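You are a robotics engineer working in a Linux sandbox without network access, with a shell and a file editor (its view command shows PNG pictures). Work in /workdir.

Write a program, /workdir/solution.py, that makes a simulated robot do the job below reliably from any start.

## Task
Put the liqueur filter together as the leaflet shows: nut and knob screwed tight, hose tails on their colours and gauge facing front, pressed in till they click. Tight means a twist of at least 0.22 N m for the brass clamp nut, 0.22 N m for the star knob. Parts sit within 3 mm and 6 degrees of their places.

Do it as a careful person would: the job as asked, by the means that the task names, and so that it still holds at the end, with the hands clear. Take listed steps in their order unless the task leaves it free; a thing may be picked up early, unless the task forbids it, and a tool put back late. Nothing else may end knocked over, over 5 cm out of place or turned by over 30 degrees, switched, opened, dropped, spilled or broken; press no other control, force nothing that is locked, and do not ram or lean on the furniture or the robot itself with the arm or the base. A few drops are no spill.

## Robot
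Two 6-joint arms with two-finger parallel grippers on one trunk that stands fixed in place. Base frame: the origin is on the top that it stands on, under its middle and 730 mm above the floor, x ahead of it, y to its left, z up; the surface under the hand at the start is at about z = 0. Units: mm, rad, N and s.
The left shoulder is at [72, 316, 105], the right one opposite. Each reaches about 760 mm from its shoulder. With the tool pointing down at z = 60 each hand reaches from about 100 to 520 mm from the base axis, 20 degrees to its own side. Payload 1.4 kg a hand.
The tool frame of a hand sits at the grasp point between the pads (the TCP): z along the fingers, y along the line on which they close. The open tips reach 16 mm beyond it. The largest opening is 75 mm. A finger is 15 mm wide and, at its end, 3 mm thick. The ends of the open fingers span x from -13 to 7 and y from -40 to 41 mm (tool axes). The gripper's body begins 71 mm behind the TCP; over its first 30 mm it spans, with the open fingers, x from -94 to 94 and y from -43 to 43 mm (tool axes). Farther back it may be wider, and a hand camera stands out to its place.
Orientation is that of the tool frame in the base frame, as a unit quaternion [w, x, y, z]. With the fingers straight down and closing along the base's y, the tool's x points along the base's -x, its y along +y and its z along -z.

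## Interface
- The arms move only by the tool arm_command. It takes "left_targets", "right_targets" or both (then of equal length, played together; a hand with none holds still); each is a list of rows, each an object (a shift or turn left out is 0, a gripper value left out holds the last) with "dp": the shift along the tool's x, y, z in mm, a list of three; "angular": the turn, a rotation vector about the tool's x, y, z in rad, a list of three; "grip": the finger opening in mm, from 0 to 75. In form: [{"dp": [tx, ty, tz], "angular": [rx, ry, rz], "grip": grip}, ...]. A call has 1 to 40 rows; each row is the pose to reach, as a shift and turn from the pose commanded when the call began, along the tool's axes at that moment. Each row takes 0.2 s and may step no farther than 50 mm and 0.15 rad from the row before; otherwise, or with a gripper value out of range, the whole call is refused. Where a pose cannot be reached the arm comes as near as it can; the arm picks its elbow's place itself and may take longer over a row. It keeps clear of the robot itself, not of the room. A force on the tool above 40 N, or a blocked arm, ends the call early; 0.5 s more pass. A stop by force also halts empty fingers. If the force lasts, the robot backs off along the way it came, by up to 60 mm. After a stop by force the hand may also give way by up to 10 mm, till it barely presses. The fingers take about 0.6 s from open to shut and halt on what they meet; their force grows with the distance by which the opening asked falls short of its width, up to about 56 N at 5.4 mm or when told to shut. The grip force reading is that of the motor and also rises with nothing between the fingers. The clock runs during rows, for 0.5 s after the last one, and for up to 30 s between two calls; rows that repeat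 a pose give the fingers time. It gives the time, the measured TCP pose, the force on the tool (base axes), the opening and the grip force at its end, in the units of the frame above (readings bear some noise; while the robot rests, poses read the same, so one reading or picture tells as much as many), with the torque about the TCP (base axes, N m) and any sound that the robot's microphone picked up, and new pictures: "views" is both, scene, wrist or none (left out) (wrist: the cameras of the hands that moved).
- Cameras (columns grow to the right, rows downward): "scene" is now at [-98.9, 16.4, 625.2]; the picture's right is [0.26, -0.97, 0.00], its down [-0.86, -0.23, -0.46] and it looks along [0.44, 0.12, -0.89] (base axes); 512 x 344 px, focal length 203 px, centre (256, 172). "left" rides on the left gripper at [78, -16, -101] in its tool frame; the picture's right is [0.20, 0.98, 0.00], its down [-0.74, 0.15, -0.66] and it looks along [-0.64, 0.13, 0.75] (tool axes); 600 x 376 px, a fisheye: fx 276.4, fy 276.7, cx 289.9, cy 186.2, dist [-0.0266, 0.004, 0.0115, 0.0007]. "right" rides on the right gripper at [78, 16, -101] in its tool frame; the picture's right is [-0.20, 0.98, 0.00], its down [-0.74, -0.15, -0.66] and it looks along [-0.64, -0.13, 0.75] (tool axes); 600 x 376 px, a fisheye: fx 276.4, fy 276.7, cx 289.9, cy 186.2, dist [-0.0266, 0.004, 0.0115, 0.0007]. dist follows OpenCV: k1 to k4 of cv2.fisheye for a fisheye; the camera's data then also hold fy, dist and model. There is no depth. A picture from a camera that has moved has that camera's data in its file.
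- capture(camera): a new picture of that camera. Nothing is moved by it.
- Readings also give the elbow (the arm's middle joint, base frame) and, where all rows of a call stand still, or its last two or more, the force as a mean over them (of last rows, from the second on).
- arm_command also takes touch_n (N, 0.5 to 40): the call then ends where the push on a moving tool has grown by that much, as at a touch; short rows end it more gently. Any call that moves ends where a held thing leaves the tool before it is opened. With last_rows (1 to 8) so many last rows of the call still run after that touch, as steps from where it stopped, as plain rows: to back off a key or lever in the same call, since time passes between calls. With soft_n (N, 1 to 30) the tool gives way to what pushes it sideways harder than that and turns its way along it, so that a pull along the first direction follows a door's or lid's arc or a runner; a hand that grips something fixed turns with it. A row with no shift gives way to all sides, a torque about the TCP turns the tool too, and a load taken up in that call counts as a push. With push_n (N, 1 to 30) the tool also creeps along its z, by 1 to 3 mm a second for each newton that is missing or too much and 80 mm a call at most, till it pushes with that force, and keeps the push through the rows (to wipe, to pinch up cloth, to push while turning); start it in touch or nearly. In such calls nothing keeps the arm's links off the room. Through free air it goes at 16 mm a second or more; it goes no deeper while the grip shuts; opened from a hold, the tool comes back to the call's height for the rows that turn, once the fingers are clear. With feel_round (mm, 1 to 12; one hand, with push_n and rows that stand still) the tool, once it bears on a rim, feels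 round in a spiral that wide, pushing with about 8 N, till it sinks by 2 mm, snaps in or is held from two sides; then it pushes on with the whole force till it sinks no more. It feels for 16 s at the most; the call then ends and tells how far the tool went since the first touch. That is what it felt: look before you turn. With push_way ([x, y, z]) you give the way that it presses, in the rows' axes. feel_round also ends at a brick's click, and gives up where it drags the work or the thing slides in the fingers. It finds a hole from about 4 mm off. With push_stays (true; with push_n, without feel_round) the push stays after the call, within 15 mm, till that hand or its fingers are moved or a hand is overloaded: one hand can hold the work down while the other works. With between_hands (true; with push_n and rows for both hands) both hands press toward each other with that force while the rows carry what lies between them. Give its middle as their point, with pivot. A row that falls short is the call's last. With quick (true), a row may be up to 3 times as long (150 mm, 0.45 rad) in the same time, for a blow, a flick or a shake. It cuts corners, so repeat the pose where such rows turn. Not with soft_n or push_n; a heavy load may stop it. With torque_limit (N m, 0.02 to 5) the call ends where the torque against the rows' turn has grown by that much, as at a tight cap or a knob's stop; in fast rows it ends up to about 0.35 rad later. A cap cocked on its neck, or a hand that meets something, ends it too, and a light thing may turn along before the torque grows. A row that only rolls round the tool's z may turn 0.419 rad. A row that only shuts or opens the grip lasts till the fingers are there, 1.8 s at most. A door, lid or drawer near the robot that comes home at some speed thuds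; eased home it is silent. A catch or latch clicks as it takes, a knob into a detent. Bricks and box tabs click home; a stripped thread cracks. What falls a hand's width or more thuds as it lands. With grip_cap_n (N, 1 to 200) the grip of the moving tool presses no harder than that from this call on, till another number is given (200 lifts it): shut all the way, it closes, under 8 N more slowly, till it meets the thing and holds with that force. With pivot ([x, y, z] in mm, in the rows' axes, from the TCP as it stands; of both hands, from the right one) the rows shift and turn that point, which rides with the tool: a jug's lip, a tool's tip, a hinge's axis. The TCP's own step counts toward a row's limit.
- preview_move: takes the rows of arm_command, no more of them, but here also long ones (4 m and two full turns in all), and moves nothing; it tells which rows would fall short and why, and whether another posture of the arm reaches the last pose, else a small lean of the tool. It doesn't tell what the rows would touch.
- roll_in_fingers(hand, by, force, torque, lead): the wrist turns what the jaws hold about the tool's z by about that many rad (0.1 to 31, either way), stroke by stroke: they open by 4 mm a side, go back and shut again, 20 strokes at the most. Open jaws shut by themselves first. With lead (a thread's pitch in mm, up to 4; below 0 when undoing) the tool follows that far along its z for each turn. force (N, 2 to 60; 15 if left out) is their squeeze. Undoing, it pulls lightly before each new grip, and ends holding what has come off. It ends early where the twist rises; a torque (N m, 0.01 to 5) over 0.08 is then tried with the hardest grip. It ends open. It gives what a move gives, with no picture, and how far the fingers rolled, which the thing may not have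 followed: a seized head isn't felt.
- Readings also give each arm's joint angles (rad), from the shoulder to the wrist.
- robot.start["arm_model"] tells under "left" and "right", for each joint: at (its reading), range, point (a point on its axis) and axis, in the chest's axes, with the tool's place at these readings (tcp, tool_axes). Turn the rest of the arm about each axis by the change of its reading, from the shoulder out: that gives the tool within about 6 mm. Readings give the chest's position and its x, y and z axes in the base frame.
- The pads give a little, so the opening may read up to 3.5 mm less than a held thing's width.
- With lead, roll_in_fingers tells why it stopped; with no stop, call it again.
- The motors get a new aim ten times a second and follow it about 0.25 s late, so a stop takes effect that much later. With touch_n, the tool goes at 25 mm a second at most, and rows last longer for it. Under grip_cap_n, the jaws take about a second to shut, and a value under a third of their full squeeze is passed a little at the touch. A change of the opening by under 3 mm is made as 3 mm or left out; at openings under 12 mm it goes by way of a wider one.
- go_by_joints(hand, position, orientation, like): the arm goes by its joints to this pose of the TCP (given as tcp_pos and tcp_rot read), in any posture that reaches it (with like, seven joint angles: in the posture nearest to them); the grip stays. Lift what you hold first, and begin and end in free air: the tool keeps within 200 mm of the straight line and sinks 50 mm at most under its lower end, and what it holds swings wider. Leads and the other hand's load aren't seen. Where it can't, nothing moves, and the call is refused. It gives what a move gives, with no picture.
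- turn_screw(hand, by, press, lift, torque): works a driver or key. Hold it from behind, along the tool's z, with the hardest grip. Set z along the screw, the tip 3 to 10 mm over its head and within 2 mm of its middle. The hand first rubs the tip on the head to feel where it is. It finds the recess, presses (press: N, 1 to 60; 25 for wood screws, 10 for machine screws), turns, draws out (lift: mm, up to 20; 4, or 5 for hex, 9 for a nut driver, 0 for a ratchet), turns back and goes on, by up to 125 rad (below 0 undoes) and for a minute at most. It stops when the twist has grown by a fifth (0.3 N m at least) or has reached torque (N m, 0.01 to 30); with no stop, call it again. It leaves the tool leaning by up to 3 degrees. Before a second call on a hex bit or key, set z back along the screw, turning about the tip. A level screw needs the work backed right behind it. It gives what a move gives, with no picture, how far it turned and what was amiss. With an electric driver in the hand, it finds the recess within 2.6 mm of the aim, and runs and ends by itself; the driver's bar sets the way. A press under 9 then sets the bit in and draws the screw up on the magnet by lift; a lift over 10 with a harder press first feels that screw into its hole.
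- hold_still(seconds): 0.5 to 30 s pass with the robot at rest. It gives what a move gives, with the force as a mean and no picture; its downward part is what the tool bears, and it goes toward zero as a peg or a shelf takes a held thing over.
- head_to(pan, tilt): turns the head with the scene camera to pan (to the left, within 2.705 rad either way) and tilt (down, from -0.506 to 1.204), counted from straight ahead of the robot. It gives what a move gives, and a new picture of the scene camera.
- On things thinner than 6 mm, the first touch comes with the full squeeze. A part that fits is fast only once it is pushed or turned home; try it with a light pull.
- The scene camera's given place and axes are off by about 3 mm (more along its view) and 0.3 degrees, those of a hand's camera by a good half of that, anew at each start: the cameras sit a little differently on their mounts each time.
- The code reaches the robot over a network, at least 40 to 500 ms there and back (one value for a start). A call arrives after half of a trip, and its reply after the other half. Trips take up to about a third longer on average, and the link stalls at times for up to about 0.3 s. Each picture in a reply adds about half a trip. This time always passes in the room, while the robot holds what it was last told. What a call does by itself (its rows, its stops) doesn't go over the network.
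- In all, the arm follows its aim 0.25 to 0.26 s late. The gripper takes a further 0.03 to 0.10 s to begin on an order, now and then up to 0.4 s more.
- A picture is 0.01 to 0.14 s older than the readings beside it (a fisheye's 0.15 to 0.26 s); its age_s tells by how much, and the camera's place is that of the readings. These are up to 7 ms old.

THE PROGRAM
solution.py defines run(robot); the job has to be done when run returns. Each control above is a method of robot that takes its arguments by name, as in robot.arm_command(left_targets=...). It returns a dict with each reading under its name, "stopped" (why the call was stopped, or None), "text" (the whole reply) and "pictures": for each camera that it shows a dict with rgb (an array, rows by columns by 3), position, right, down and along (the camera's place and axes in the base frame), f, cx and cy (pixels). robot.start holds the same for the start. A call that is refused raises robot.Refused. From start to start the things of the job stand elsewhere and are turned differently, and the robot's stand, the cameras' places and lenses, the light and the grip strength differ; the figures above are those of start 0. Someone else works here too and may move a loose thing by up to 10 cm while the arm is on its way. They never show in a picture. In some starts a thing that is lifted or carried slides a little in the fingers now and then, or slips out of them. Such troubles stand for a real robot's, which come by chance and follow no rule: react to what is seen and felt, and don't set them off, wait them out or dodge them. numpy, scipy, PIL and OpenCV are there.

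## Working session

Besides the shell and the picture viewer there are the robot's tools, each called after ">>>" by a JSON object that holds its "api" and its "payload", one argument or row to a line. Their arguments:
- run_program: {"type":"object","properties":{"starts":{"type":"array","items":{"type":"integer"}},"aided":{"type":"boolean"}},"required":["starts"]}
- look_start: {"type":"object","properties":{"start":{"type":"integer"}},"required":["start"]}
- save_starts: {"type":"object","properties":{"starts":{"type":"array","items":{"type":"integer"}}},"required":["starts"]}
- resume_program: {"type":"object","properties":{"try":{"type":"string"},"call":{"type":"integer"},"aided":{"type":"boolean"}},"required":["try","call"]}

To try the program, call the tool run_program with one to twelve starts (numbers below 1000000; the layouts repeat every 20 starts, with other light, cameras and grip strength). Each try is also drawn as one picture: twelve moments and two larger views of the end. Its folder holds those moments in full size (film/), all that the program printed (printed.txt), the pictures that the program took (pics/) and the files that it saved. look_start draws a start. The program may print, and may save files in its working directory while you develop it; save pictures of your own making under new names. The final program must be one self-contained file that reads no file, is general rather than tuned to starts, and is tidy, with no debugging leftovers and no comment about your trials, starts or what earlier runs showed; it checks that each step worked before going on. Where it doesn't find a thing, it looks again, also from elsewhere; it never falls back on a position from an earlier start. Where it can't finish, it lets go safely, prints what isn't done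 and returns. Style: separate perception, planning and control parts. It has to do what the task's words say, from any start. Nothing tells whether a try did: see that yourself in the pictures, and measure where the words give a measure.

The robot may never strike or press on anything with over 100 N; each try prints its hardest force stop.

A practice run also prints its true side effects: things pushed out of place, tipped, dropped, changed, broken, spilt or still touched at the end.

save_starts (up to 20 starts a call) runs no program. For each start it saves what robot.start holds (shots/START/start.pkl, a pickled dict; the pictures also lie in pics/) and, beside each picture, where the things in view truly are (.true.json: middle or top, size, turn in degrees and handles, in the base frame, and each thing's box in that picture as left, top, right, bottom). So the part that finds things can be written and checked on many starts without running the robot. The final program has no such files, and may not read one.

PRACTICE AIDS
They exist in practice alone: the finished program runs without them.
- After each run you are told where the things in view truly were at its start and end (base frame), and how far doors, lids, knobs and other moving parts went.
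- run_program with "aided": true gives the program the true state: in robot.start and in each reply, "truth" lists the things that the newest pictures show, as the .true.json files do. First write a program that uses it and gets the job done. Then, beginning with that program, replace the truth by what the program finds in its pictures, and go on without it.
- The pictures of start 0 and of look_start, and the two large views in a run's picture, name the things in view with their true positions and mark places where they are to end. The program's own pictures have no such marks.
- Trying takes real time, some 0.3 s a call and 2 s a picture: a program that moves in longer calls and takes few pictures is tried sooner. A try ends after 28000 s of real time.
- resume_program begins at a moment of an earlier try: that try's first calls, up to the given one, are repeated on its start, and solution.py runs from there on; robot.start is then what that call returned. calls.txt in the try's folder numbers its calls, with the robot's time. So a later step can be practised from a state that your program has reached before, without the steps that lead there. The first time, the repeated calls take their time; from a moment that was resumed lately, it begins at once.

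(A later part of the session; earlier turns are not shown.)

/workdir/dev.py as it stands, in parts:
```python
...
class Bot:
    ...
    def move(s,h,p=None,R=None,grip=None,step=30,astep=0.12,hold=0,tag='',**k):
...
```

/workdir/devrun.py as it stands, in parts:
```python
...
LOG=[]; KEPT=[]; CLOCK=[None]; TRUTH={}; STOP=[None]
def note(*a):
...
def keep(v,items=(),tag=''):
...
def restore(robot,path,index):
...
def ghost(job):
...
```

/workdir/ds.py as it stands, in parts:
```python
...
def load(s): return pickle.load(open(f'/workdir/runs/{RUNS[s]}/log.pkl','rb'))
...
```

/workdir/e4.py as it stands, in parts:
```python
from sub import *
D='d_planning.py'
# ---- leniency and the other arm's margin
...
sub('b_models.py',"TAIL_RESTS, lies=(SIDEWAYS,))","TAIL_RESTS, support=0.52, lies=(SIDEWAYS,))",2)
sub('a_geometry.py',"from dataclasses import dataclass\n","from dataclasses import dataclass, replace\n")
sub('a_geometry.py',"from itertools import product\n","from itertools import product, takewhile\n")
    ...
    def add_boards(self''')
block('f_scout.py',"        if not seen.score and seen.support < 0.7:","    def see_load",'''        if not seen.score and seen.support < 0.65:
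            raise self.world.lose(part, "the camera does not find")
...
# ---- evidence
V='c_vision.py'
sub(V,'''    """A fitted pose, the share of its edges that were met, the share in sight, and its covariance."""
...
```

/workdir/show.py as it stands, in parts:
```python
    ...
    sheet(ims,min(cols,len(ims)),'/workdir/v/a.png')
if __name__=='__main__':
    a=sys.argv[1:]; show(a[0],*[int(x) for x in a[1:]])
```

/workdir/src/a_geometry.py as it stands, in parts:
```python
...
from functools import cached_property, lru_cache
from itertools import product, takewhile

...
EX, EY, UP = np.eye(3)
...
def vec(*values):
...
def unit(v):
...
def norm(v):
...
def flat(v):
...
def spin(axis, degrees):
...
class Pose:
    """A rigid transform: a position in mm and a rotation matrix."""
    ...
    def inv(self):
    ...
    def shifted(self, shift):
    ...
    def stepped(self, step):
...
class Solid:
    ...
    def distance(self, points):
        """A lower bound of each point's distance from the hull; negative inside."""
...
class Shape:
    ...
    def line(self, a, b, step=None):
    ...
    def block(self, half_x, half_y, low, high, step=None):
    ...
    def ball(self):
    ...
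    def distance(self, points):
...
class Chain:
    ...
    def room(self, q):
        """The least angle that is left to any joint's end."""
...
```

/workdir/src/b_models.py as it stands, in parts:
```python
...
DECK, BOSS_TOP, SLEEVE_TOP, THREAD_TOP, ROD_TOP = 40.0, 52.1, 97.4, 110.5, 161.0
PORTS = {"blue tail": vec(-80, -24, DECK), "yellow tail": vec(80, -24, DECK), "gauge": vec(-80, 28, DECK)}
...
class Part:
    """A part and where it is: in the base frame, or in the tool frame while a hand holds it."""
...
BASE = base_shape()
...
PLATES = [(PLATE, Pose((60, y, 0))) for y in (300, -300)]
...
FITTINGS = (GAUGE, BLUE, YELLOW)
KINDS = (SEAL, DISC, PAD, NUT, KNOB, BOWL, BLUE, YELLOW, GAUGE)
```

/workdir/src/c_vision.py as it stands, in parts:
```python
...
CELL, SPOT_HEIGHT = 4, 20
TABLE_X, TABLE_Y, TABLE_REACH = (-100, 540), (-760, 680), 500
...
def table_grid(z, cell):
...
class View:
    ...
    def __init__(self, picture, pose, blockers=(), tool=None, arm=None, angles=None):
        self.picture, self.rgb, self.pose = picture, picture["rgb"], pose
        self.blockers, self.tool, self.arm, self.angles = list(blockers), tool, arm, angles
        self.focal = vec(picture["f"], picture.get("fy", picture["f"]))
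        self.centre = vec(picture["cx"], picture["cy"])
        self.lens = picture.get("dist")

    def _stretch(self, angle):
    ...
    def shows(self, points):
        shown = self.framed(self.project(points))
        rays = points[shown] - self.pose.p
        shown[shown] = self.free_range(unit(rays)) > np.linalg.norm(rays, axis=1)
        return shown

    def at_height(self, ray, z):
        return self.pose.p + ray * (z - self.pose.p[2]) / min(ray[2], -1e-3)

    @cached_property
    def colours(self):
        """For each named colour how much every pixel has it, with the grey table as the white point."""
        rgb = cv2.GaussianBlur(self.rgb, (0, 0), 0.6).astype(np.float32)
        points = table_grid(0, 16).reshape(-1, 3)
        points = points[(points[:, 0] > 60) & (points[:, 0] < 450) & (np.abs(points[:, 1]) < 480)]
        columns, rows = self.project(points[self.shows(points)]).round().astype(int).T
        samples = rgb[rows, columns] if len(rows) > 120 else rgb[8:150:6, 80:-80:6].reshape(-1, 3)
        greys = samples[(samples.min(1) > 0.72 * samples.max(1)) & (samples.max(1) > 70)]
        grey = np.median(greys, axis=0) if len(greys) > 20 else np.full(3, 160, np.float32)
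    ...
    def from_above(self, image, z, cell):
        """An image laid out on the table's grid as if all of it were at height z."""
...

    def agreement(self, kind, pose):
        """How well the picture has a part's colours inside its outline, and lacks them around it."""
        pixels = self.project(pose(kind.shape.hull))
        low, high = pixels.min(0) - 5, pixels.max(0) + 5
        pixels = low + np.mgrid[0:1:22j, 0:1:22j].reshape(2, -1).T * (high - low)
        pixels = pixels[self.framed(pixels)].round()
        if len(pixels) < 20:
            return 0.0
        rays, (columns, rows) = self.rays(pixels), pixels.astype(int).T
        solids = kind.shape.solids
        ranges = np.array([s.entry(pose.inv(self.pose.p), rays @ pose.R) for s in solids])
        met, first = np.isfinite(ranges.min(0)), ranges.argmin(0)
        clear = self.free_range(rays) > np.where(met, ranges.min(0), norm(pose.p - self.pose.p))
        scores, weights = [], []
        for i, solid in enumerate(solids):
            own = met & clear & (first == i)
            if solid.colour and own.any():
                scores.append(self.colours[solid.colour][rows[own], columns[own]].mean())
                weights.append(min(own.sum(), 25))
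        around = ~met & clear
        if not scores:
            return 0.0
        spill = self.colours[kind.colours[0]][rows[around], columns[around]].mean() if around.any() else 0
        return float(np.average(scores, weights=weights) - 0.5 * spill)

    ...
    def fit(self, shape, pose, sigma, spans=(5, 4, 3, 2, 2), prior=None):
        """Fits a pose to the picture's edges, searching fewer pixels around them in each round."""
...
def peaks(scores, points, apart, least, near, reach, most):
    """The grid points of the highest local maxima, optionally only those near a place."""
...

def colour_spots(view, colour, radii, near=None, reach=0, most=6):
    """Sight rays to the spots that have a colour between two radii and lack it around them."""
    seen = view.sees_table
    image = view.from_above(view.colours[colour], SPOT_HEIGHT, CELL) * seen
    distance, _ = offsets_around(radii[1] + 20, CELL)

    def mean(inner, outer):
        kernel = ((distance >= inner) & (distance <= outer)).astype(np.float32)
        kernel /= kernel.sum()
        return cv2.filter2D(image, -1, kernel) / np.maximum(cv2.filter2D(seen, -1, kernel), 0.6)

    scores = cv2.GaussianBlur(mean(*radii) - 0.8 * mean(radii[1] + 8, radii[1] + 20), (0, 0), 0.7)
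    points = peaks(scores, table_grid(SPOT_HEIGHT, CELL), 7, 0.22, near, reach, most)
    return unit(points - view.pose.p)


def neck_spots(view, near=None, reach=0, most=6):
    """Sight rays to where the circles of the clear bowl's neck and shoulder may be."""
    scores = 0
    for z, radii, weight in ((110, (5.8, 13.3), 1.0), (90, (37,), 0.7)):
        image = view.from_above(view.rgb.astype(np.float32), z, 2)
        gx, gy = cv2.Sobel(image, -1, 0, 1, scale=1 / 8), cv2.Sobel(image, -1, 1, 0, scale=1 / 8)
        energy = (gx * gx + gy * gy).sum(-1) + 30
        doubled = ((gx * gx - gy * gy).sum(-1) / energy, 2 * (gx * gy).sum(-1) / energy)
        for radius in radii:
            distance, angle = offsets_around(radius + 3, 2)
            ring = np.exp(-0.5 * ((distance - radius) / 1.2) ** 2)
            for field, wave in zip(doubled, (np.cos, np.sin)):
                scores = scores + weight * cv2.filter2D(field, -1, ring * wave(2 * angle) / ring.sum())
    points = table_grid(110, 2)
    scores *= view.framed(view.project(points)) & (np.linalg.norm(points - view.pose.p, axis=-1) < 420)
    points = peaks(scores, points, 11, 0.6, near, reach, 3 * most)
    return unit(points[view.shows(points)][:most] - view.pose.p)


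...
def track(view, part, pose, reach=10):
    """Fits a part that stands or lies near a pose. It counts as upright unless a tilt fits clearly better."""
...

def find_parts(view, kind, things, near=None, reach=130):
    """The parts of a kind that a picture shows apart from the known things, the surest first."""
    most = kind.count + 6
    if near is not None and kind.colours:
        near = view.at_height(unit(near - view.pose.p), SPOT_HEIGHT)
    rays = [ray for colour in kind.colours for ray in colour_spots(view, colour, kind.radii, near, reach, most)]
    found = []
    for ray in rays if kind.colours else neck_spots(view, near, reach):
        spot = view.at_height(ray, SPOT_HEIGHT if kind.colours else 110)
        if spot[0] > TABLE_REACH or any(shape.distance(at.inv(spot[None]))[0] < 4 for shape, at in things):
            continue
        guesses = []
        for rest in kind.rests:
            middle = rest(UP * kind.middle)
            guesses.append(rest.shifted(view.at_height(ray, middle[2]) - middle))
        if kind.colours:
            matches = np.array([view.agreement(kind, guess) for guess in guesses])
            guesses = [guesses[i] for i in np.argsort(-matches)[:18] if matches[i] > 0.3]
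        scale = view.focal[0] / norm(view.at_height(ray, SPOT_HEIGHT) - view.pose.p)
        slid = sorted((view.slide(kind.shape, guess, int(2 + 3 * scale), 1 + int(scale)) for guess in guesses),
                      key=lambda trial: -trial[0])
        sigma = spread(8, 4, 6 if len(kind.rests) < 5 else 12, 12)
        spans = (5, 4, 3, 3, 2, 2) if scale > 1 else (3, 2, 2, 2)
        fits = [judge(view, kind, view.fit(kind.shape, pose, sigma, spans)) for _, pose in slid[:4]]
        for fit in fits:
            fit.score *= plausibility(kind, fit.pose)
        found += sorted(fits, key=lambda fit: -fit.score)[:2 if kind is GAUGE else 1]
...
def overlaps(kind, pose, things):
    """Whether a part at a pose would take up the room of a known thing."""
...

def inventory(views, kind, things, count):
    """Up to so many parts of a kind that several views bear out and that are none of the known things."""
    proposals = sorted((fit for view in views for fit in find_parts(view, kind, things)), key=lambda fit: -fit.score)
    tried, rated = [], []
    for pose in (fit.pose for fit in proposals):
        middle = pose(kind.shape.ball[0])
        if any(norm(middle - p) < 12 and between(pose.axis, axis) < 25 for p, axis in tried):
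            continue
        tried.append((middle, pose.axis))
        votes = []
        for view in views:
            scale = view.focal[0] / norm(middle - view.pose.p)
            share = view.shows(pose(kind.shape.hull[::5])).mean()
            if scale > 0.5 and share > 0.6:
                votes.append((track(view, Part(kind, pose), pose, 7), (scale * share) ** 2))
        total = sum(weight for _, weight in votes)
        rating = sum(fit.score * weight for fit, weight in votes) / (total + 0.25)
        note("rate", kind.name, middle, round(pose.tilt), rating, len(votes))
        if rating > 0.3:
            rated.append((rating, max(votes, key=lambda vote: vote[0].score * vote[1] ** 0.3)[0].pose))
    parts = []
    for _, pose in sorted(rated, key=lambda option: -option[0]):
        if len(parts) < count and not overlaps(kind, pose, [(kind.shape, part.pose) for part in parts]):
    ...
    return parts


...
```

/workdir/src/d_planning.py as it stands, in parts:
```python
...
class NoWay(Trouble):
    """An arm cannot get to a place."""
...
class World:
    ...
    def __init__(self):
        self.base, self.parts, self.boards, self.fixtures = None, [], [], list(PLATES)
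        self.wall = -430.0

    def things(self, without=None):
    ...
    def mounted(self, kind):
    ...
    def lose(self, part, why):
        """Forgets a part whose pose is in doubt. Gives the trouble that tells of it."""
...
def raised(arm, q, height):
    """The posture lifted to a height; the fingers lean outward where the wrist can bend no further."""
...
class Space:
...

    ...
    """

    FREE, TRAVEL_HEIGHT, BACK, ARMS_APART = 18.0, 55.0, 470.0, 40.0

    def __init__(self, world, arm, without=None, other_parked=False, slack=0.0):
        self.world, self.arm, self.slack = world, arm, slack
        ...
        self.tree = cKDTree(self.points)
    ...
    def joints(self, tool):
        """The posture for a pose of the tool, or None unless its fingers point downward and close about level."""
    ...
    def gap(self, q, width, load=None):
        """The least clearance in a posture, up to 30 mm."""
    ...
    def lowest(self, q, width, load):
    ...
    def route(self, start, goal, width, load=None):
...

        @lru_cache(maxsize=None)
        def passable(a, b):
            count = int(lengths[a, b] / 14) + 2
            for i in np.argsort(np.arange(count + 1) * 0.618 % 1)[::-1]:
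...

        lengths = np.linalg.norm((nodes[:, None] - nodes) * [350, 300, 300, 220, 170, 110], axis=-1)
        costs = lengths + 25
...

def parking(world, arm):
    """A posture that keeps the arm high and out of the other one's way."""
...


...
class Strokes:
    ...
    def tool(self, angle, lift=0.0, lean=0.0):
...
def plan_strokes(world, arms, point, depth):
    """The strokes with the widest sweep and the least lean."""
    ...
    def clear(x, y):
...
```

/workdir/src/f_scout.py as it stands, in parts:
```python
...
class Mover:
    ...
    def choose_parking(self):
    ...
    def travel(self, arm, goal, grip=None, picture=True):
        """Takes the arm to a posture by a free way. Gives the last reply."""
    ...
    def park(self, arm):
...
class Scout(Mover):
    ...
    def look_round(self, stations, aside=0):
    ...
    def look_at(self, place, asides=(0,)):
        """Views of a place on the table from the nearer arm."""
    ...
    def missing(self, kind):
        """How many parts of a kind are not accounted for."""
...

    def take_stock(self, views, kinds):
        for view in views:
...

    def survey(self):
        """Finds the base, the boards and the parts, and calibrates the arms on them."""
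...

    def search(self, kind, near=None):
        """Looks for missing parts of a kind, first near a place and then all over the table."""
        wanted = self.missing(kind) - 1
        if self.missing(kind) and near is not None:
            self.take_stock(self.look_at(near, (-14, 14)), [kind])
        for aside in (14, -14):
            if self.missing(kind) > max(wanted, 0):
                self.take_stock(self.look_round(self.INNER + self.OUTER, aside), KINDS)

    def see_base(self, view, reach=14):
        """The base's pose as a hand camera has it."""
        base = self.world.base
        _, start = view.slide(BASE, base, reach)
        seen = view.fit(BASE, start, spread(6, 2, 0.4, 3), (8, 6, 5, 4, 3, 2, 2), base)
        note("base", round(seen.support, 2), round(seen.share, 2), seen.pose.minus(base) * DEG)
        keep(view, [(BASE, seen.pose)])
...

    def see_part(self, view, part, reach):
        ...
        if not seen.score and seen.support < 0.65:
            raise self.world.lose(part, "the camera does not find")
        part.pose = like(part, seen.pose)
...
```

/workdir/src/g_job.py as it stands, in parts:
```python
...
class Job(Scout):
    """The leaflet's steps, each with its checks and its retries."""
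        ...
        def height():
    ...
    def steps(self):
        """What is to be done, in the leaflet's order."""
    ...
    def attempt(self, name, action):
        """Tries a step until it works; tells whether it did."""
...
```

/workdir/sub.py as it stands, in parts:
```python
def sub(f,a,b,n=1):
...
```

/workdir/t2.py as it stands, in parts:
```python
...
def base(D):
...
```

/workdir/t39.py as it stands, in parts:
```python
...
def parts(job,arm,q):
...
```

```bash
cd /workdir && cat > e5.py <<'EOF'
from sub import *
V='c_vision.py'; D='d_planning.py'; F='f_scout.py'
block(V,"    @cached_property\n    def sees_table","    def agreement",'''    def sees(self, z=SPOT_HEIGHT):
        """Which cells of the table's grid are in sight at a height."""
        if z not in self.seen_cells:
            points = table_grid(z, CELL)
            shown = np.linalg.norm(points - self.pose.p, axis=-1) < (1100 if self.lens is None else 520)
            shown[shown] = self.shows(points[shown])
            self.seen_cells[z] = shown.astype(np.float32)
        return self.seen_cells[z]

''')
sub(V,'''        self.lens = picture.get("dist")
''','''        self.lens, self.seen_cells = picture.get("dist"), {}
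''')
sub(V,'''def colour_spots(view, colour, radii, near=None, reach=0, most=6):
    """Sight rays to the spots that have a colour between two radii and lack it around them."""
    seen = view.sees_table
    image = view.from_above(view.colours[colour], SPOT_HEIGHT, CELL) * seen
''','''def colour_spots(view, colour, radii, z, near, reach, most):
    """Sight rays to the spots at a height that have a colour between two radii and lack it around them."""
    seen = view.sees(z)
    image = view.from_above(view.colours[colour], z, CELL) * seen
''')
sub(V,"peaks(scores, table_grid(SPOT_HEIGHT, CELL), 7,","peaks(scores, table_grid(z, CELL), 7,")
sub(V,"def neck_spots(view, near=None, reach=0, most=6):","def neck_spots(view, near, reach, most=6):")
sub(V,"view.sees_table","view.sees()",2)
block(V,"def find_parts(","        if kind.colours:\n            matches",'''def find_parts(view, kind, things, near=None, reach=130, on_deck=False):
    """The parts of a kind that a picture shows apart from the known things, the surest first."""
    most, z, rests = kind.count + 6, SPOT_HEIGHT if kind.colours else 110, kind.rests
    if on_deck:
        z, rests = DECK + 15, [rest.shifted(UP * (DECK - rest(kind.shape.hull)[:, 2].min())) for rest in rests]
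    if near is not None and kind.colours:
        near = view.at_height(unit(near - view.pose.p), z)
    rays = [ray for colour in kind.colours for ray in colour_spots(view, colour, kind.radii, z, near, reach, most)]
    found = []
    for ray in rays if kind.colours else neck_spots(view, near, reach):
        spot = view.at_height(ray, z)
        if spot[0] > TABLE_REACH or any(shape.distance(at.inv(spot[None]))[0] < 2 for shape, at in things):
            continue
        guesses = []
        for rest in rests:
            middle = rest(UP * kind.middle)
            guesses.append(rest.shifted(view.at_height(ray, middle[2]) - middle))
''')
sub(V,"scale = view.focal[0] / norm(view.at_height(ray, SPOT_HEIGHT) - view.pose.p)","scale = view.focal[0] / norm(view.at_height(ray, min(z, DECK)) - view.pose.p)")
block(V,"def inventory(","        middle = pose(kind.shape.ball[0])\n        if any(norm",'''def guesses_on_base(views, kind, things, base):
    """Poses in which a part may have come to rest on the base."""
    fits = [fit for view in views if kind.colours for fit in find_parts(view, kind, things, base(UP * DECK), 110, True)]
    if kind in FITTINGS:
        seats = [base @ Pose(port + UP * 4, spin(UP, yaw)) for port in PORTS.values()
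                 for yaw in range(0, 1 if kind.round else 180, 20)]
        fits += [track(view, Part(kind, seat), seat) for view in views for seat in seats if not overlaps(kind, seat, things)]
    return [fit for fit in fits if fit.score]


def inventory(views, kind, things, count, base=None, doubts=()):
    """Up to so many parts of a kind that several views bear out and that are none of the known things.

    Only if the base is given are they looked for on it too. Places in doubt count for less.
    """
    proposals = [fit for view in views for fit in find_parts(view, kind, things)]
    proposals += guesses_on_base(views, kind, things, base) if base else []
    tried, rated = [], []
    for pose in (fit.pose for fit in sorted(proposals, key=lambda fit: -fit.score)):
''')
sub(V,'''/ (total + 0.25)
''','''/ (total + 0.25)
        rating *= 0.7 ** sum(norm(middle - place) < 15 for place in doubts)
''')
block(F,"    def take_stock(","    def survey",'''    def take_stock(self, views, kinds, on_base=False):
        world = self.world
        for view in views:
            view.blockers.append((BASE, world.base))
        for kind in kinds:
            if self.missing(kind) > 0:
                doubts = [place for other, place in world.doubts if other is kind]
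                found = inventory(views, kind, world.things() + PLATES, self.missing(kind), on_base and world.base, doubts)
                note("found", kind.name, [(part.middle, round(part.pose.tilt)) for part in found])
                world.parts += found

''')
block(F,"    def search(","    def see_base",'''    def search(self, kind, near=None):
        """Looks for missing parts of a kind: first near a place, then all over the table and on the base."""
        left = max(self.missing(kind) - 1, 0)
        if self.missing(kind) > left and near is not None:
            views = self.look_at(near, (-14, 14))
            for view in views:
                keep(view)
            self.take_stock(views, [kind], norm(flat(near - self.world.base.p)) < 190)
        for aside in (14, -14):
            if self.missing(kind) > left:
                self.take_stock(self.look_round(self.INNER + self.OUTER, aside), KINDS)
            if self.missing(kind) > left and near is not None:
                self.take_stock(self.look_at(self.world.base.p, (-aside, aside / 3, aside * 1.5)), [kind], True)

''')
sub(F,'''            raise self.world.lose(part, "the camera does not find")''','''            self.world.doubts.append((kind, part.middle))
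            raise self.world.lose(part, "the camera does not find")''')
sub(D,"        self.wall = -430.0\n","        self.wall, self.doubts = -430.0, []\n")
block(D,"        lengths = np.linalg.norm((nodes[:, None]","def parking",'''        random = np.random.default_rng(0)
        for extra in (0, 25, 50):
            samples = nodes[random.integers(len(nodes), size=8 * extra)] + random.normal(size=(8 * extra, 6)) * self.SCATTER
            free = (q for q in samples if self.arm.room(q) > 0.03 and clear(q))
            nodes = np.vstack([nodes, *islice(free, extra)])
            lengths = np.linalg.norm((nodes[:, None] - nodes) * [350, 300, 300, 220, 170, 110], axis=-1)
            order = shortest_way(lengths + 25, passable)
            if order:
                return nodes[order]
        raise NoWay("there is no free way for the arm")


def shortest_way(costs, passable):
    """The cheapest way from node 0 to node 1, or None. A leg is only checked once it lies on the way."""
    for _ in range(250):
        total, before = dijkstra(costs, indices=1, return_predecessors=True)
        if not np.isfinite(total[0]):
            return None
        order = [0]
        while order[-1] != 1:
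            order.append(before[order[-1]])
        blocked = next((leg for leg in zip(order, order[1:]) if not passable(*leg)), None)
        if blocked is None:
            return order
        costs[blocked] = costs[blocked[::-1]] = np.inf


''')
block(D,"        @lru_cache(maxsize=None)\n        def passable(a, b):\n            count","        random = np.random",'''        def clear(q):
            place, low = self.lowest(q, width, load)
            need = min([self.FREE] + [gap - 1.5 + 0.25 * max(norm(place - p) - 40, 0) for gap, p, _ in ends])
            level = min([self.TRAVEL_HEIGHT] + [z - 2 + norm(flat(place - p)) * 0.7 for _, p, z in ends])
            return low >= level and self.gap(q, width, load) >= need

        @lru_cache(maxsize=None)
        def passable(a, b):
            postures = np.linspace(nodes[a], nodes[b], int(lengths[a, b] / 14) + 3)
            return all(map(clear, postures[np.argsort(np.arange(len(postures)) * 0.618 % 1)[::-1]]))

''')
sub(D,"= 18.0, 55.0, 470.0, 40.0\n","= 18.0, 55.0, 470.0, 40.0\n    SCATTER = vec(0.25, 0.25, 0.3, 0.4, 0.4, 0.5)\n")
sub('a_geometry.py',"import product, takewhile","import islice, product, takewhile")
EOF
python3 e5.py; cat > sim.py <<'EOF'
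"""Offline run of the planning logic from a checkpoint, with ideal sight and an ideal arm."""
import devrun,time,sys,zlib; from devrun import *
import d_planning
rng=np.random.default_rng(0); WORST=[]
class Fake(Arm):
    q=property(lambda s:s._q); width=property(lambda s:s._w)
    def follow(s,path,pace=0,rest=0,push=(0,0,0),dither=False,grip=None,**o):
        if grip is not None: s._w=grip
        s._q=np.array(path[-1]); s.link.readings['t']+=1
        if push[2]<-10: s.link.clicks+=1
        return {'short':False,'stopped':None}
    def stay(s,rows=1,grip=None,**o):
        if grip: s._w=grip
        return {'short':False,'stopped':None}
    def squeeze(s,f): s._w=s.held_width if s.load else s.want-1
    def gives_to_pull(s,f): return False
    def reading(s,n): return 0
    def haul(s,goal): s.line(goal)
class Sim(Job):
    def look(s,*a,**k): return None
    def see_part(s,v,part,r):
        if r==10: part.pose=part.pose.stepped(rng.normal(size=6)*[1.5,1.5,.7,0,0,.01])
    def see_load(s,arm,v):
        if not getattr(arm.load,'shaken',0): arm.load.pose=arm.load.pose.stepped(rng.normal(size=6)*[1,.4,1,.012,.015,.008]); arm.load.shaken=1
        return True
    def see_base(s,v): return s.world.base
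    def aim(s,arm,r,seat): return s.world.base@seat
    def is_seated(s,v,p): return True
    def locate_base(s): return s.world.base
    def grip(s,move): move.arm.want=move.grasp.width; move.part.shaken=0; s.was=(move.part.kind,move.part.pose); Job.grip(s,move)
    def let_go(s,arm,pose,m):
        if not m and norm(flat(pose.p-s.world.base.p))>110: pose=pose.shifted(-UP*pose(arm.load.kind.shape.hull)[:,2].min())
        return Job.let_go(s,arm,pose,m)
    def pull_tight(s,st): return True
    def tighten(s,kind,seat,height,depth):
        st=plan_strokes(s.world,s.arms,s.world.base(UP*height),depth); s.park(st.arm.other); s.travel(st.arm,raised(st.arm,st.arm.joints(st.tool(0),0),height+35),58); note('strokes',st.arm.hand,st.pitch,st.sweep); s.world.mounted(kind)[0].pose=s.world.base@Pose(UP*seat)
    def search(s,kind,near=None):
        if s.missing(kind)>0: s.world.parts.append(s.lost)
def sim(path,ck,first=None,change=None,last=99):
    job=restore(None,path,ck); job.__class__=Sim; CLOCK[0]=job.link; LOG.clear(); TRUTH.clear()
    job.link.robot.Refused=ValueError
    for a in job.arms: q=a.q; a.__class__=Fake; a._q=q; a._w=75
    w=job.world; lose=w.lose
    def l(p,why): job.lost=p; return lose(p,why)
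    w.lose=l; job.choose_parking()
    if change: change(job)
    said=builtins.print; builtins.print=lambda *a,**k:None; t=time.time()
    for i,(name,action) in enumerate(job.steps()):
        if (first or ck)<=i<=last:
            note('STEP',i,name)
            if not job.attempt(name,action): note('FAILED',name)
            if i==1: note('base',w.base.p,w.base.yaw)
    builtins.print=said; return job,time.time()-t
def cleared(job):
    w=job.world; w.parts=[p for p in w.parts if p.kind in FITTINGS]; ghost(job)
def report(tag,t):
    print('==',tag,'%.0f s'%t)
    for l in LOG:
        if 'TROUBLE' in l or 'FAILED' in l or 'plan' in l and ('tail' in l or 'gauge' in l or 'direct' not in l or float(l.split(']')[1].split()[1])>5) or ' base [' in l: print(l[6:400])
if __name__=='__main__':
    for r in sys.argv[1:]:
        r,ck=r.split(':'); ck=int(ck); job,t=sim('runs/'+r.replace('s','_start'),ck,change=cleared if ck==15 else None); report(r,t)
EOF
(python3 sim.py 042s100:15 042s104:15 042s107:15 > /tmp/o1 2>&1 &  python3 sim.py 042s116:15 042s119:15 042s105:15 > /tmp/o2 2>&1; wait); cat /tmp/o1 /tmp/o2
```

```text
== 042s100 15 s
plan gauge [ 215.9 -214.5   40.5] right 5.96 (20, 90, 8) 64 stand
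plan gauge [268.8  76.9  66.6] left 2.77 (28, 90, -15) 64 direct
plan blue tail [208.4 -74.8  31.4] left 4.42 (28, 9.5) 44 direct
plan yellow tail [481.4 615.5  19. ] left 6.41 (-40, 9.5) 44 stand
plan yellow tail [268.8  76.9  55. ] left 2.34 (0, 9.5) 44 direct
== 042s104 71 s
plan gauge [ 267.7 -350.4   40.8] right 3.38 (-10, 90, -8) 64 direct
plan blue tail [ 284.5 -113.6    9.6] left 9.49 (-62, 9.5) 44 stand
TROUBLE press in the blue tail there is no free way for the arm
plan blue tail [149.8  38.2  55. ] left 2.82 (0, 9.5) 44 direct
TROUBLE press in the blue tail there is no free way for the arm
plan blue tail [149.8  38.2  55. ] right 3.43 (10, 9.5) 44 direct
plan yellow tail [ 241.5 -290.    15.9] right 13.25 (-75, 9.5) 44 table
plan yellow tail [420.  -60.   11.9] left 7.67 (62, 9.5) 44 stand
plan yellow tail [149.8  38.2  55. ] right 2.38 (0, 9.5) 44 direct
== 042s107 171 s
plan gauge [ 204.6 -433.6   16.6] right 10.01 (-90, 0) 40 table
plan gauge [140.  -40.   17.7] right 6.15 (-20, 0) 40 stand
plan gauge [ 243.8 -172.6   66.5] right 1.65 (20, 90, -15) 64 direct
plan blue tail [ 261.5 -242.9   11.4] right 12.61 (-90, 25) 28 table
plan blue tail [ 120.  -110.    11.9] right 7.54 (-48, 9.5) 44 stand
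plan blue tail [ 243.8 -172.6   55. ] right 2.81 (0, 9.5) 44 direct
plan yellow tail [ 264.  -386.8   32.1] right 2.91 (0, 9.5) 44 direct
== 042s116 21 s
plan gauge [ 252.8 -566.4   41.7] right 1.91 (0, 90, -8) 64 direct
plan blue tail [ 241.6 -375.1   16.5] right 12.87 (90, 25) 28 table
plan blue tail [150.  -70.   11.9] right 6.01 (59, 9.5) 44 direct
plan yellow tail [ 249.8 -495.2   28.8] right 3.69 (0, 9.5) 44 direct
== 042s119 60 s
plan gauge [ 244.  -263.9   13.6] right 9.30 (105, 270, 25) 64 table
plan gauge [110.  -60.    9.3] left 5.34 (-62, 90) 64 stand
plan gauge [163.2 134.   66.6] left 1.27 (0, 270, -15) 64 direct
plan blue tail [215.   -8.3  11.8] right 7.84 (-52, 9.5) 44 stand
plan blue tail [325.9  91.2  55. ] left 3.08 (10, 9.5) 44 direct
plan yellow tail [ 216.4 -129.6   30.5] right 3.58 (0, 9.5) 44 direct
== 042s105 16 s
plan gauge [ 217.  -308.    18.8] right 11.27 (59, 90) 53.70 stand
plan gauge [127.2 -92.6  66.6] right 2.05 (20, 90, -15) 64 direct
plan blue tail [ 279.3 -178.1   12. ] left 10.10 (-62, 25) 28 stand
plan blue tail [246.2  14.3  55. ] left 2.67 (0, 9.5) 44 direct
plan yellow tail [ 271.  -292.3   29.6] right 2.70 (0, 9.5) 44 direct
```

```bash
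cd /workdir && ls && wc -l src/*.py && cat stub.sh && cat devrun.py && cat sim.py
```

```text
__pycache__
build.py
cal.pkl
dev.py
devrun.py
ds.py
dscal.pkl
e1.py
e2.py
e3.py
e4.py
e5.py
exp_catch.py
exp_self.py
fitdims.py
lg.sh
obs.pkl
pics
runs
selfdata.pkl
selfdata2.pkl
shots
show.py
sim.py
solution.py
src
src_042
src_old
start0
stub.sh
sub.py
t1.py
t10.py
t11.py
t12.py
t13.py
t14.py
t15.py
t16.py
t17.py
t18.py
t19.py
t2.py
t20.py
t21.py
t22.py
t23.py
t24.py
t25.py
t26.py
t27.py
t28.py
t29.py
t3.py
t30.py
t31.py
t32.py
t33.py
t34.py
t35.py
t36.py
t37.py
t38.py
t39.py
t4.py
t40.py
t41.py
t5.py
t6.py
t7.py
t8.py
t9.py
t_eng.py
truth0.pkl
v
   343 src/a_geometry.py
   153 src/b_models.py
   573 src/c_vision.py
   652 src/d_planning.py
   242 src/e_control.py
   245 src/f_scout.py
   407 src/g_job.py
  2615 total
#!/bin/bash
# stub.sh "args of devrun.main after robot"
printf 'import sys; sys.path.insert(0,"/workdir")\nimport devrun\ndef run(robot): devrun.main(robot%s)\n' "${1:+, $1}" > /workdir/solution.py; cat /workdir/solution.py
"""Development wrapper: notes, kept pictures, checkpoints, truth comparisons."""
import sys,builtins,pickle,time,traceback,os; sys.path.insert(0,"/workdir/src"); sys.path.insert(0,"/workdir")
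import numpy as np,cv2
np.set_printoptions(precision=1,suppress=True,linewidth=200)
LOG=[]; KEPT=[]; CLOCK=[None]; TRUTH={}; STOP=[None]
def note(*a):
    t=CLOCK[0].readings['t'] if CLOCK[0] else 0
    LOG.append('%5.0f '%t+' '.join('%.2f'%x if isinstance(x,float) else str(x) for x in a).replace('array','').replace('np.float64',''))
def keep(v,items=(),tag=''):
    P=dict(v.picture); P['rgb']=cv2.imencode('.png',P['rgb'])[1]
    KEPT.append((len(LOG),tag,P,(v.pose.p,v.pose.R),[v.project(p(v.visible_edges(s,p)[0])) for s,p in items],
                 dict(tool=v.tool,angles=v.angles,items=[(SHN.get(id(s)),p) for s,p in items],blockers=[(SHN.get(id(s),HANDW.get(id(s))),p) for s,p in v.blockers],truth=TRUTH.get('last'))))
    if LOG: LOG[-1]+=' #%d'%(len(KEPT)-1)
builtins.TB=traceback.format_exc; builtins.note=note; builtins.keep=keep; builtins.DEG=np.array([1,1,1,57.3,57.3,57.3])
from g_job import *
import c_vision,e_control,b_models
NAMES={'bowl seal':SEAL,'drain disc':DISC,'filter pad':PAD,'brass clamp nut':NUT,'star knob':KNOB,'filter bowl':BOWL,'blue hose tail':BLUE,'yellow hose tail':YELLOW,'pressure gauge':GAUGE}
RN={v:k for k,v in NAMES.items()}
SHN={id(k.shape):k.name for k in KINDS}; SHN.update({id(BASE):'base',id(NECK):'neck'}); HANDW={}
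_hs=e_control.hand_shape
def hs(h,w):
    s=_hs(h,w); HANDW[id(s)]=(h,w); return s
e_control.hand_shape=hs
def shape_of(n): return hs(*n) if isinstance(n,tuple) else {'base':BASE,'neck':NECK,**{k.name:k.shape for k in KINDS}}[n]
def kept_view(K):
    P=dict(K[2]); P['rgb']=cv2.imdecode(P['rgb'],1); X=K[5]
    return View(P,Pose(*K[3]),[(shape_of(n),p) for n,p in X['blockers']],X['tool'])
TRACE=[]; _call=Link.call
def traced(self,name,**k):
    r=_call(self,name,**k); h=k.get('hand') or ('left' if 'left_targets' in k else 'right' if 'right_targets' in k else None)
    if r.get('truth') and r.get('pictures'):
        TRUTH['last']=r['truth']
        for x in r['truth']:
            if x['name']=='filter base': TRUTH['base']=x
    if h:
        odd={a:b for a,b in r.items() if not a.startswith(('left_','right_','chest','head')) and 'allow a turn' not in a and a not in('t','text','pictures','truth','stopped')}
        TRACE.append('%d %.1f %s %s n%d %s -> p%s w%.1f g%.0f F%s T%s %s %s'%(len(TRACE),r['t'],name[:4],h[0],len(k.get(h+'_targets',[])),{a:b for a,b in k.items() if 'targets' not in a and a not in('hand','like','position','orientation','views')} or '',np.array(r[h+'_tcp_pos']),r[h+'_grip_width'],r[h+'_grip_force'],np.array(r[h+'_ft_force']),r[h+'_wrist_torque'],r['stopped'] or '',odd or ''))
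        if r['stopped'] and 'torque_limit' not in k: note('STOPPED',r['stopped'][:150])
        if r.get('heard'): note('HEARD',r['heard'])
    else: TRACE.append('%d %s'%(len(TRACE),name))
    return r
Link.call=traced
def true_of(kind,near):
    xs=[x for x in TRUTH.get('last',[]) if x['name']==RN[kind]]
    return min(xs,key=lambda x:norm(vec(*x['centre'])-near),default=None)
def tell(tag,kind,middle,ref=None):
    x=true_of(kind,middle)
    if x and 'base' in TRUTH:
        b=TRUTH['base']; B=Pose(flat(b['centre']),spin(UP,b['yaw'])); c=vec(*x['centre'])
        note('   TRUE',tag,kind.name,(c-middle) if ref is None else B.inv(c)-ref*[1,1,0],'tilt',x.get('tilt'),'yaw',round(wrap(x['yaw']-b['yaw'])),x.get('foot_top_z'))
_lu=Job.line_up
def lu(self,arm,seat,*a,**k):
    r=_lu(self,arm,seat,*a,**k); tell('lined',arm.load.kind,arm.pose(arm.load.middle),seat.p); return r
Job.line_up=lu
_lg=Job.let_go
def lg(self,arm,pose,mounted):
    part=arm.load; r=_lg(self,arm,pose,mounted); tell('let go',part.kind,part.middle,self.world.base.inv(pose.p) if mounted else None); return r
Job.let_go=lg
def checkpoint(job,name):
    pk=lambda p:p and (p.kind.name,p.pose,p.mounted); w=job.world
    st={k:v for k,v in job.link.start.items() if k not in('truth','pictures')}; st['pictures']={h:{k:v for k,v in p.items() if k!='rgb'} for h,p in job.link.start['pictures'].items()}
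    CKS[name]=pickle.dumps((st,{k:v for k,v in job.link.readings.items() if k not in('truth','pictures')},[{k:(pk(v) if k=='load' else v) for k,v in vars(a).items() if k not in('link','other')} for a in job.arms],
        dict(base=w.base,parts=[pk(p) for p in w.parts],boards=[(s is BOWL_BOARD,p) for s,p in w.boards])))
CKS={}
def restore(robot,path,index):
    st,rd,A,W=pickle.loads(pickle.load(open(path+'/cks.pkl','rb'))[index]); up=lambda p:p and Part([k for k in KINDS if k.name==p[0]][0],p[1],p[2])
    class R: start=st
    job=Job(R); job.link.readings.update(rd)
    if robot: job.link.robot=robot; job.link.readings.update(robot.start)
    for a,d in zip(job.arms,A): vars(a).update(d); a.load=up(a.load)
    w=job.world; w.base=W['base']; w.parts=[up(p) for p in W['parts']]; w.add_boards([(BOWL_BOARD if b else DISC_BOARD,p) for b,p in W['boards']]); return job
def ghost(job):
    w=job.world
    for k,z in ((BOWL,BOWL_SEAT),(KNOB,KNOB_SEAT)): w.parts.append(Part(k,w.base@Pose(UP*z),True))
def main(robot,path=None,first=0,last=99,skip=()):
    job=restore(robot,path,first) if path else Job(robot); CLOCK[0]=job.link; t0=time.process_time(); said=builtins.print; builtins.print=lambda *a,**k:None; out='done'
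    try:
        if not path: job.raise_arms()
        for i,(name,action) in enumerate(job.steps()):
            if i in skip:
                if i==14: ghost(job)
            elif first<=i<=last:
                checkpoint(job,i); note('STEP',i,name,'t=%.1f'%job.link.readings['t'])
                if not job.attempt(name,action):
                    out='FAILED '+name
                    if i<15: break
        checkpoint(job,last+1); note('END','t=%.1f'%job.link.readings['t'])
        if last==99: job.finish()
    except Exception: note('CRASH',traceback.format_exc()); out='CRASH'
    builtins.print=said
    open('trace.txt','w').write('\n'.join(TRACE)+'\n'); open('log.txt','w').write('\n'.join(LOG)+'\n'); pickle.dump(CKS,open('cks.pkl','wb')); pickle.dump(KEPT,open('kept.pkl','wb')); print(out,'cpu %.0f'%(time.process_time()-t0))
"""Offline run of the planning logic from a checkpoint, with ideal sight and an ideal arm."""
import devrun,time,sys,zlib; from devrun import *
import d_planning
rng=np.random.default_rng(0); WORST=[]
class Fake(Arm):
    q=property(lambda s:s._q); width=property(lambda s:s._w)
    def follow(s,path,pace=0,rest=0,push=(0,0,0),dither=False,grip=None,**o):
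        if grip is not None: s._w=grip
        s._q=np.array(path[-1]); s.link.readings['t']+=1
        if push[2]<-10: s.link.clicks+=1
        return {'short':False,'stopped':None}
    def stay(s,rows=1,grip=None,**o):
        if grip: s._w=grip
        return {'short':False,'stopped':None}
    def squeeze(s,f): s._w=s.held_width if s.load else s.want-1
    def gives_to_pull(s,f): return False
    def reading(s,n): return 0
    def haul(s,goal): s.line(goal)
class Sim(Job):
    def look(s,*a,**k): return None
    def see_part(s,v,part,r):
        if r==10: part.pose=part.pose.stepped(rng.normal(size=6)*[1.5,1.5,.7,0,0,.01])
    def see_load(s,arm,v):
        if not getattr(arm.load,'shaken',0): arm.load.pose=arm.load.pose.stepped(rng.normal(size=6)*[1,.4,1,.012,.015,.008]); arm.load.shaken=1
        return True
    def see_base(s,v): return s.world.base
    def aim(s,arm,r,seat): return s.world.base@seat
    def is_seated(s,v,p): return True
    def locate_base(s): return s.world.base
    def grip(s,move): move.arm.want=move.grasp.width; move.part.shaken=0; s.was=(move.part.kind,move.part.pose); Job.grip(s,move)
    def let_go(s,arm,pose,m):
        if not m and norm(flat(pose.p-s.world.base.p))>110: pose=pose.shifted(-UP*pose(arm.load.kind.shape.hull)[:,2].min())
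        return Job.let_go(s,arm,pose,m)
    def pull_tight(s,st): return True
    def tighten(s,kind,seat,height,depth):
        st=plan_strokes(s.world,s.arms,s.world.base(UP*height),depth); s.park(st.arm.other); s.travel(st.arm,raised(st.arm,st.arm.joints(st.tool(0),0),height+35),58); note('strokes',st.arm.hand,st.pitch,st.sweep); s.world.mounted(kind)[0].pose=s.world.base@Pose(UP*seat)
    def search(s,kind,near=None):
        if s.missing(kind)>0: s.world.parts.append(s.lost)
def sim(path,ck,first=None,change=None,last=99):
    job=restore(None,path,ck); job.__class__=Sim; CLOCK[0]=job.link; LOG.clear(); TRUTH.clear()
    job.link.robot.Refused=ValueError
    for a in job.arms: q=a.q; a.__class__=Fake; a._q=q; a._w=75
    w=job.world; lose=w.lose
    def l(p,why): job.lost=p; return lose(p,why)
    w.lose=l; job.choose_parking()
    if change: change(job)
    said=builtins.print; builtins.print=lambda *a,**k:None; t=time.time()
    for i,(name,action) in enumerate(job.steps()):
        if (first or ck)<=i<=last:
            note('STEP',i,name)
            if not job.attempt(name,action): note('FAILED',name)
            if i==1: note('base',w.base.p,w.base.yaw)
    builtins.print=said; return job,time.time()-t
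def cleared(job):
    w=job.world; w.parts=[p for p in w.parts if p.kind in FITTINGS]; ghost(job)
def report(tag,t):
    print('==',tag,'%.0f s'%t)
    for l in LOG:
        if 'TROUBLE' in l or 'FAILED' in l or 'plan' in l and ('tail' in l or 'gauge' in l or 'direct' not in l or float(l.split(']')[1].split()[1])>5) or ' base [' in l: print(l[6:400])
if __name__=='__main__':
    for r in sys.argv[1:]:
        r,ck=r.split(':'); ck=int(ck); job,t=sim('runs/'+r.replace('s','_start'),ck,change=cleared if ck==15 else None); report(r,t)
```

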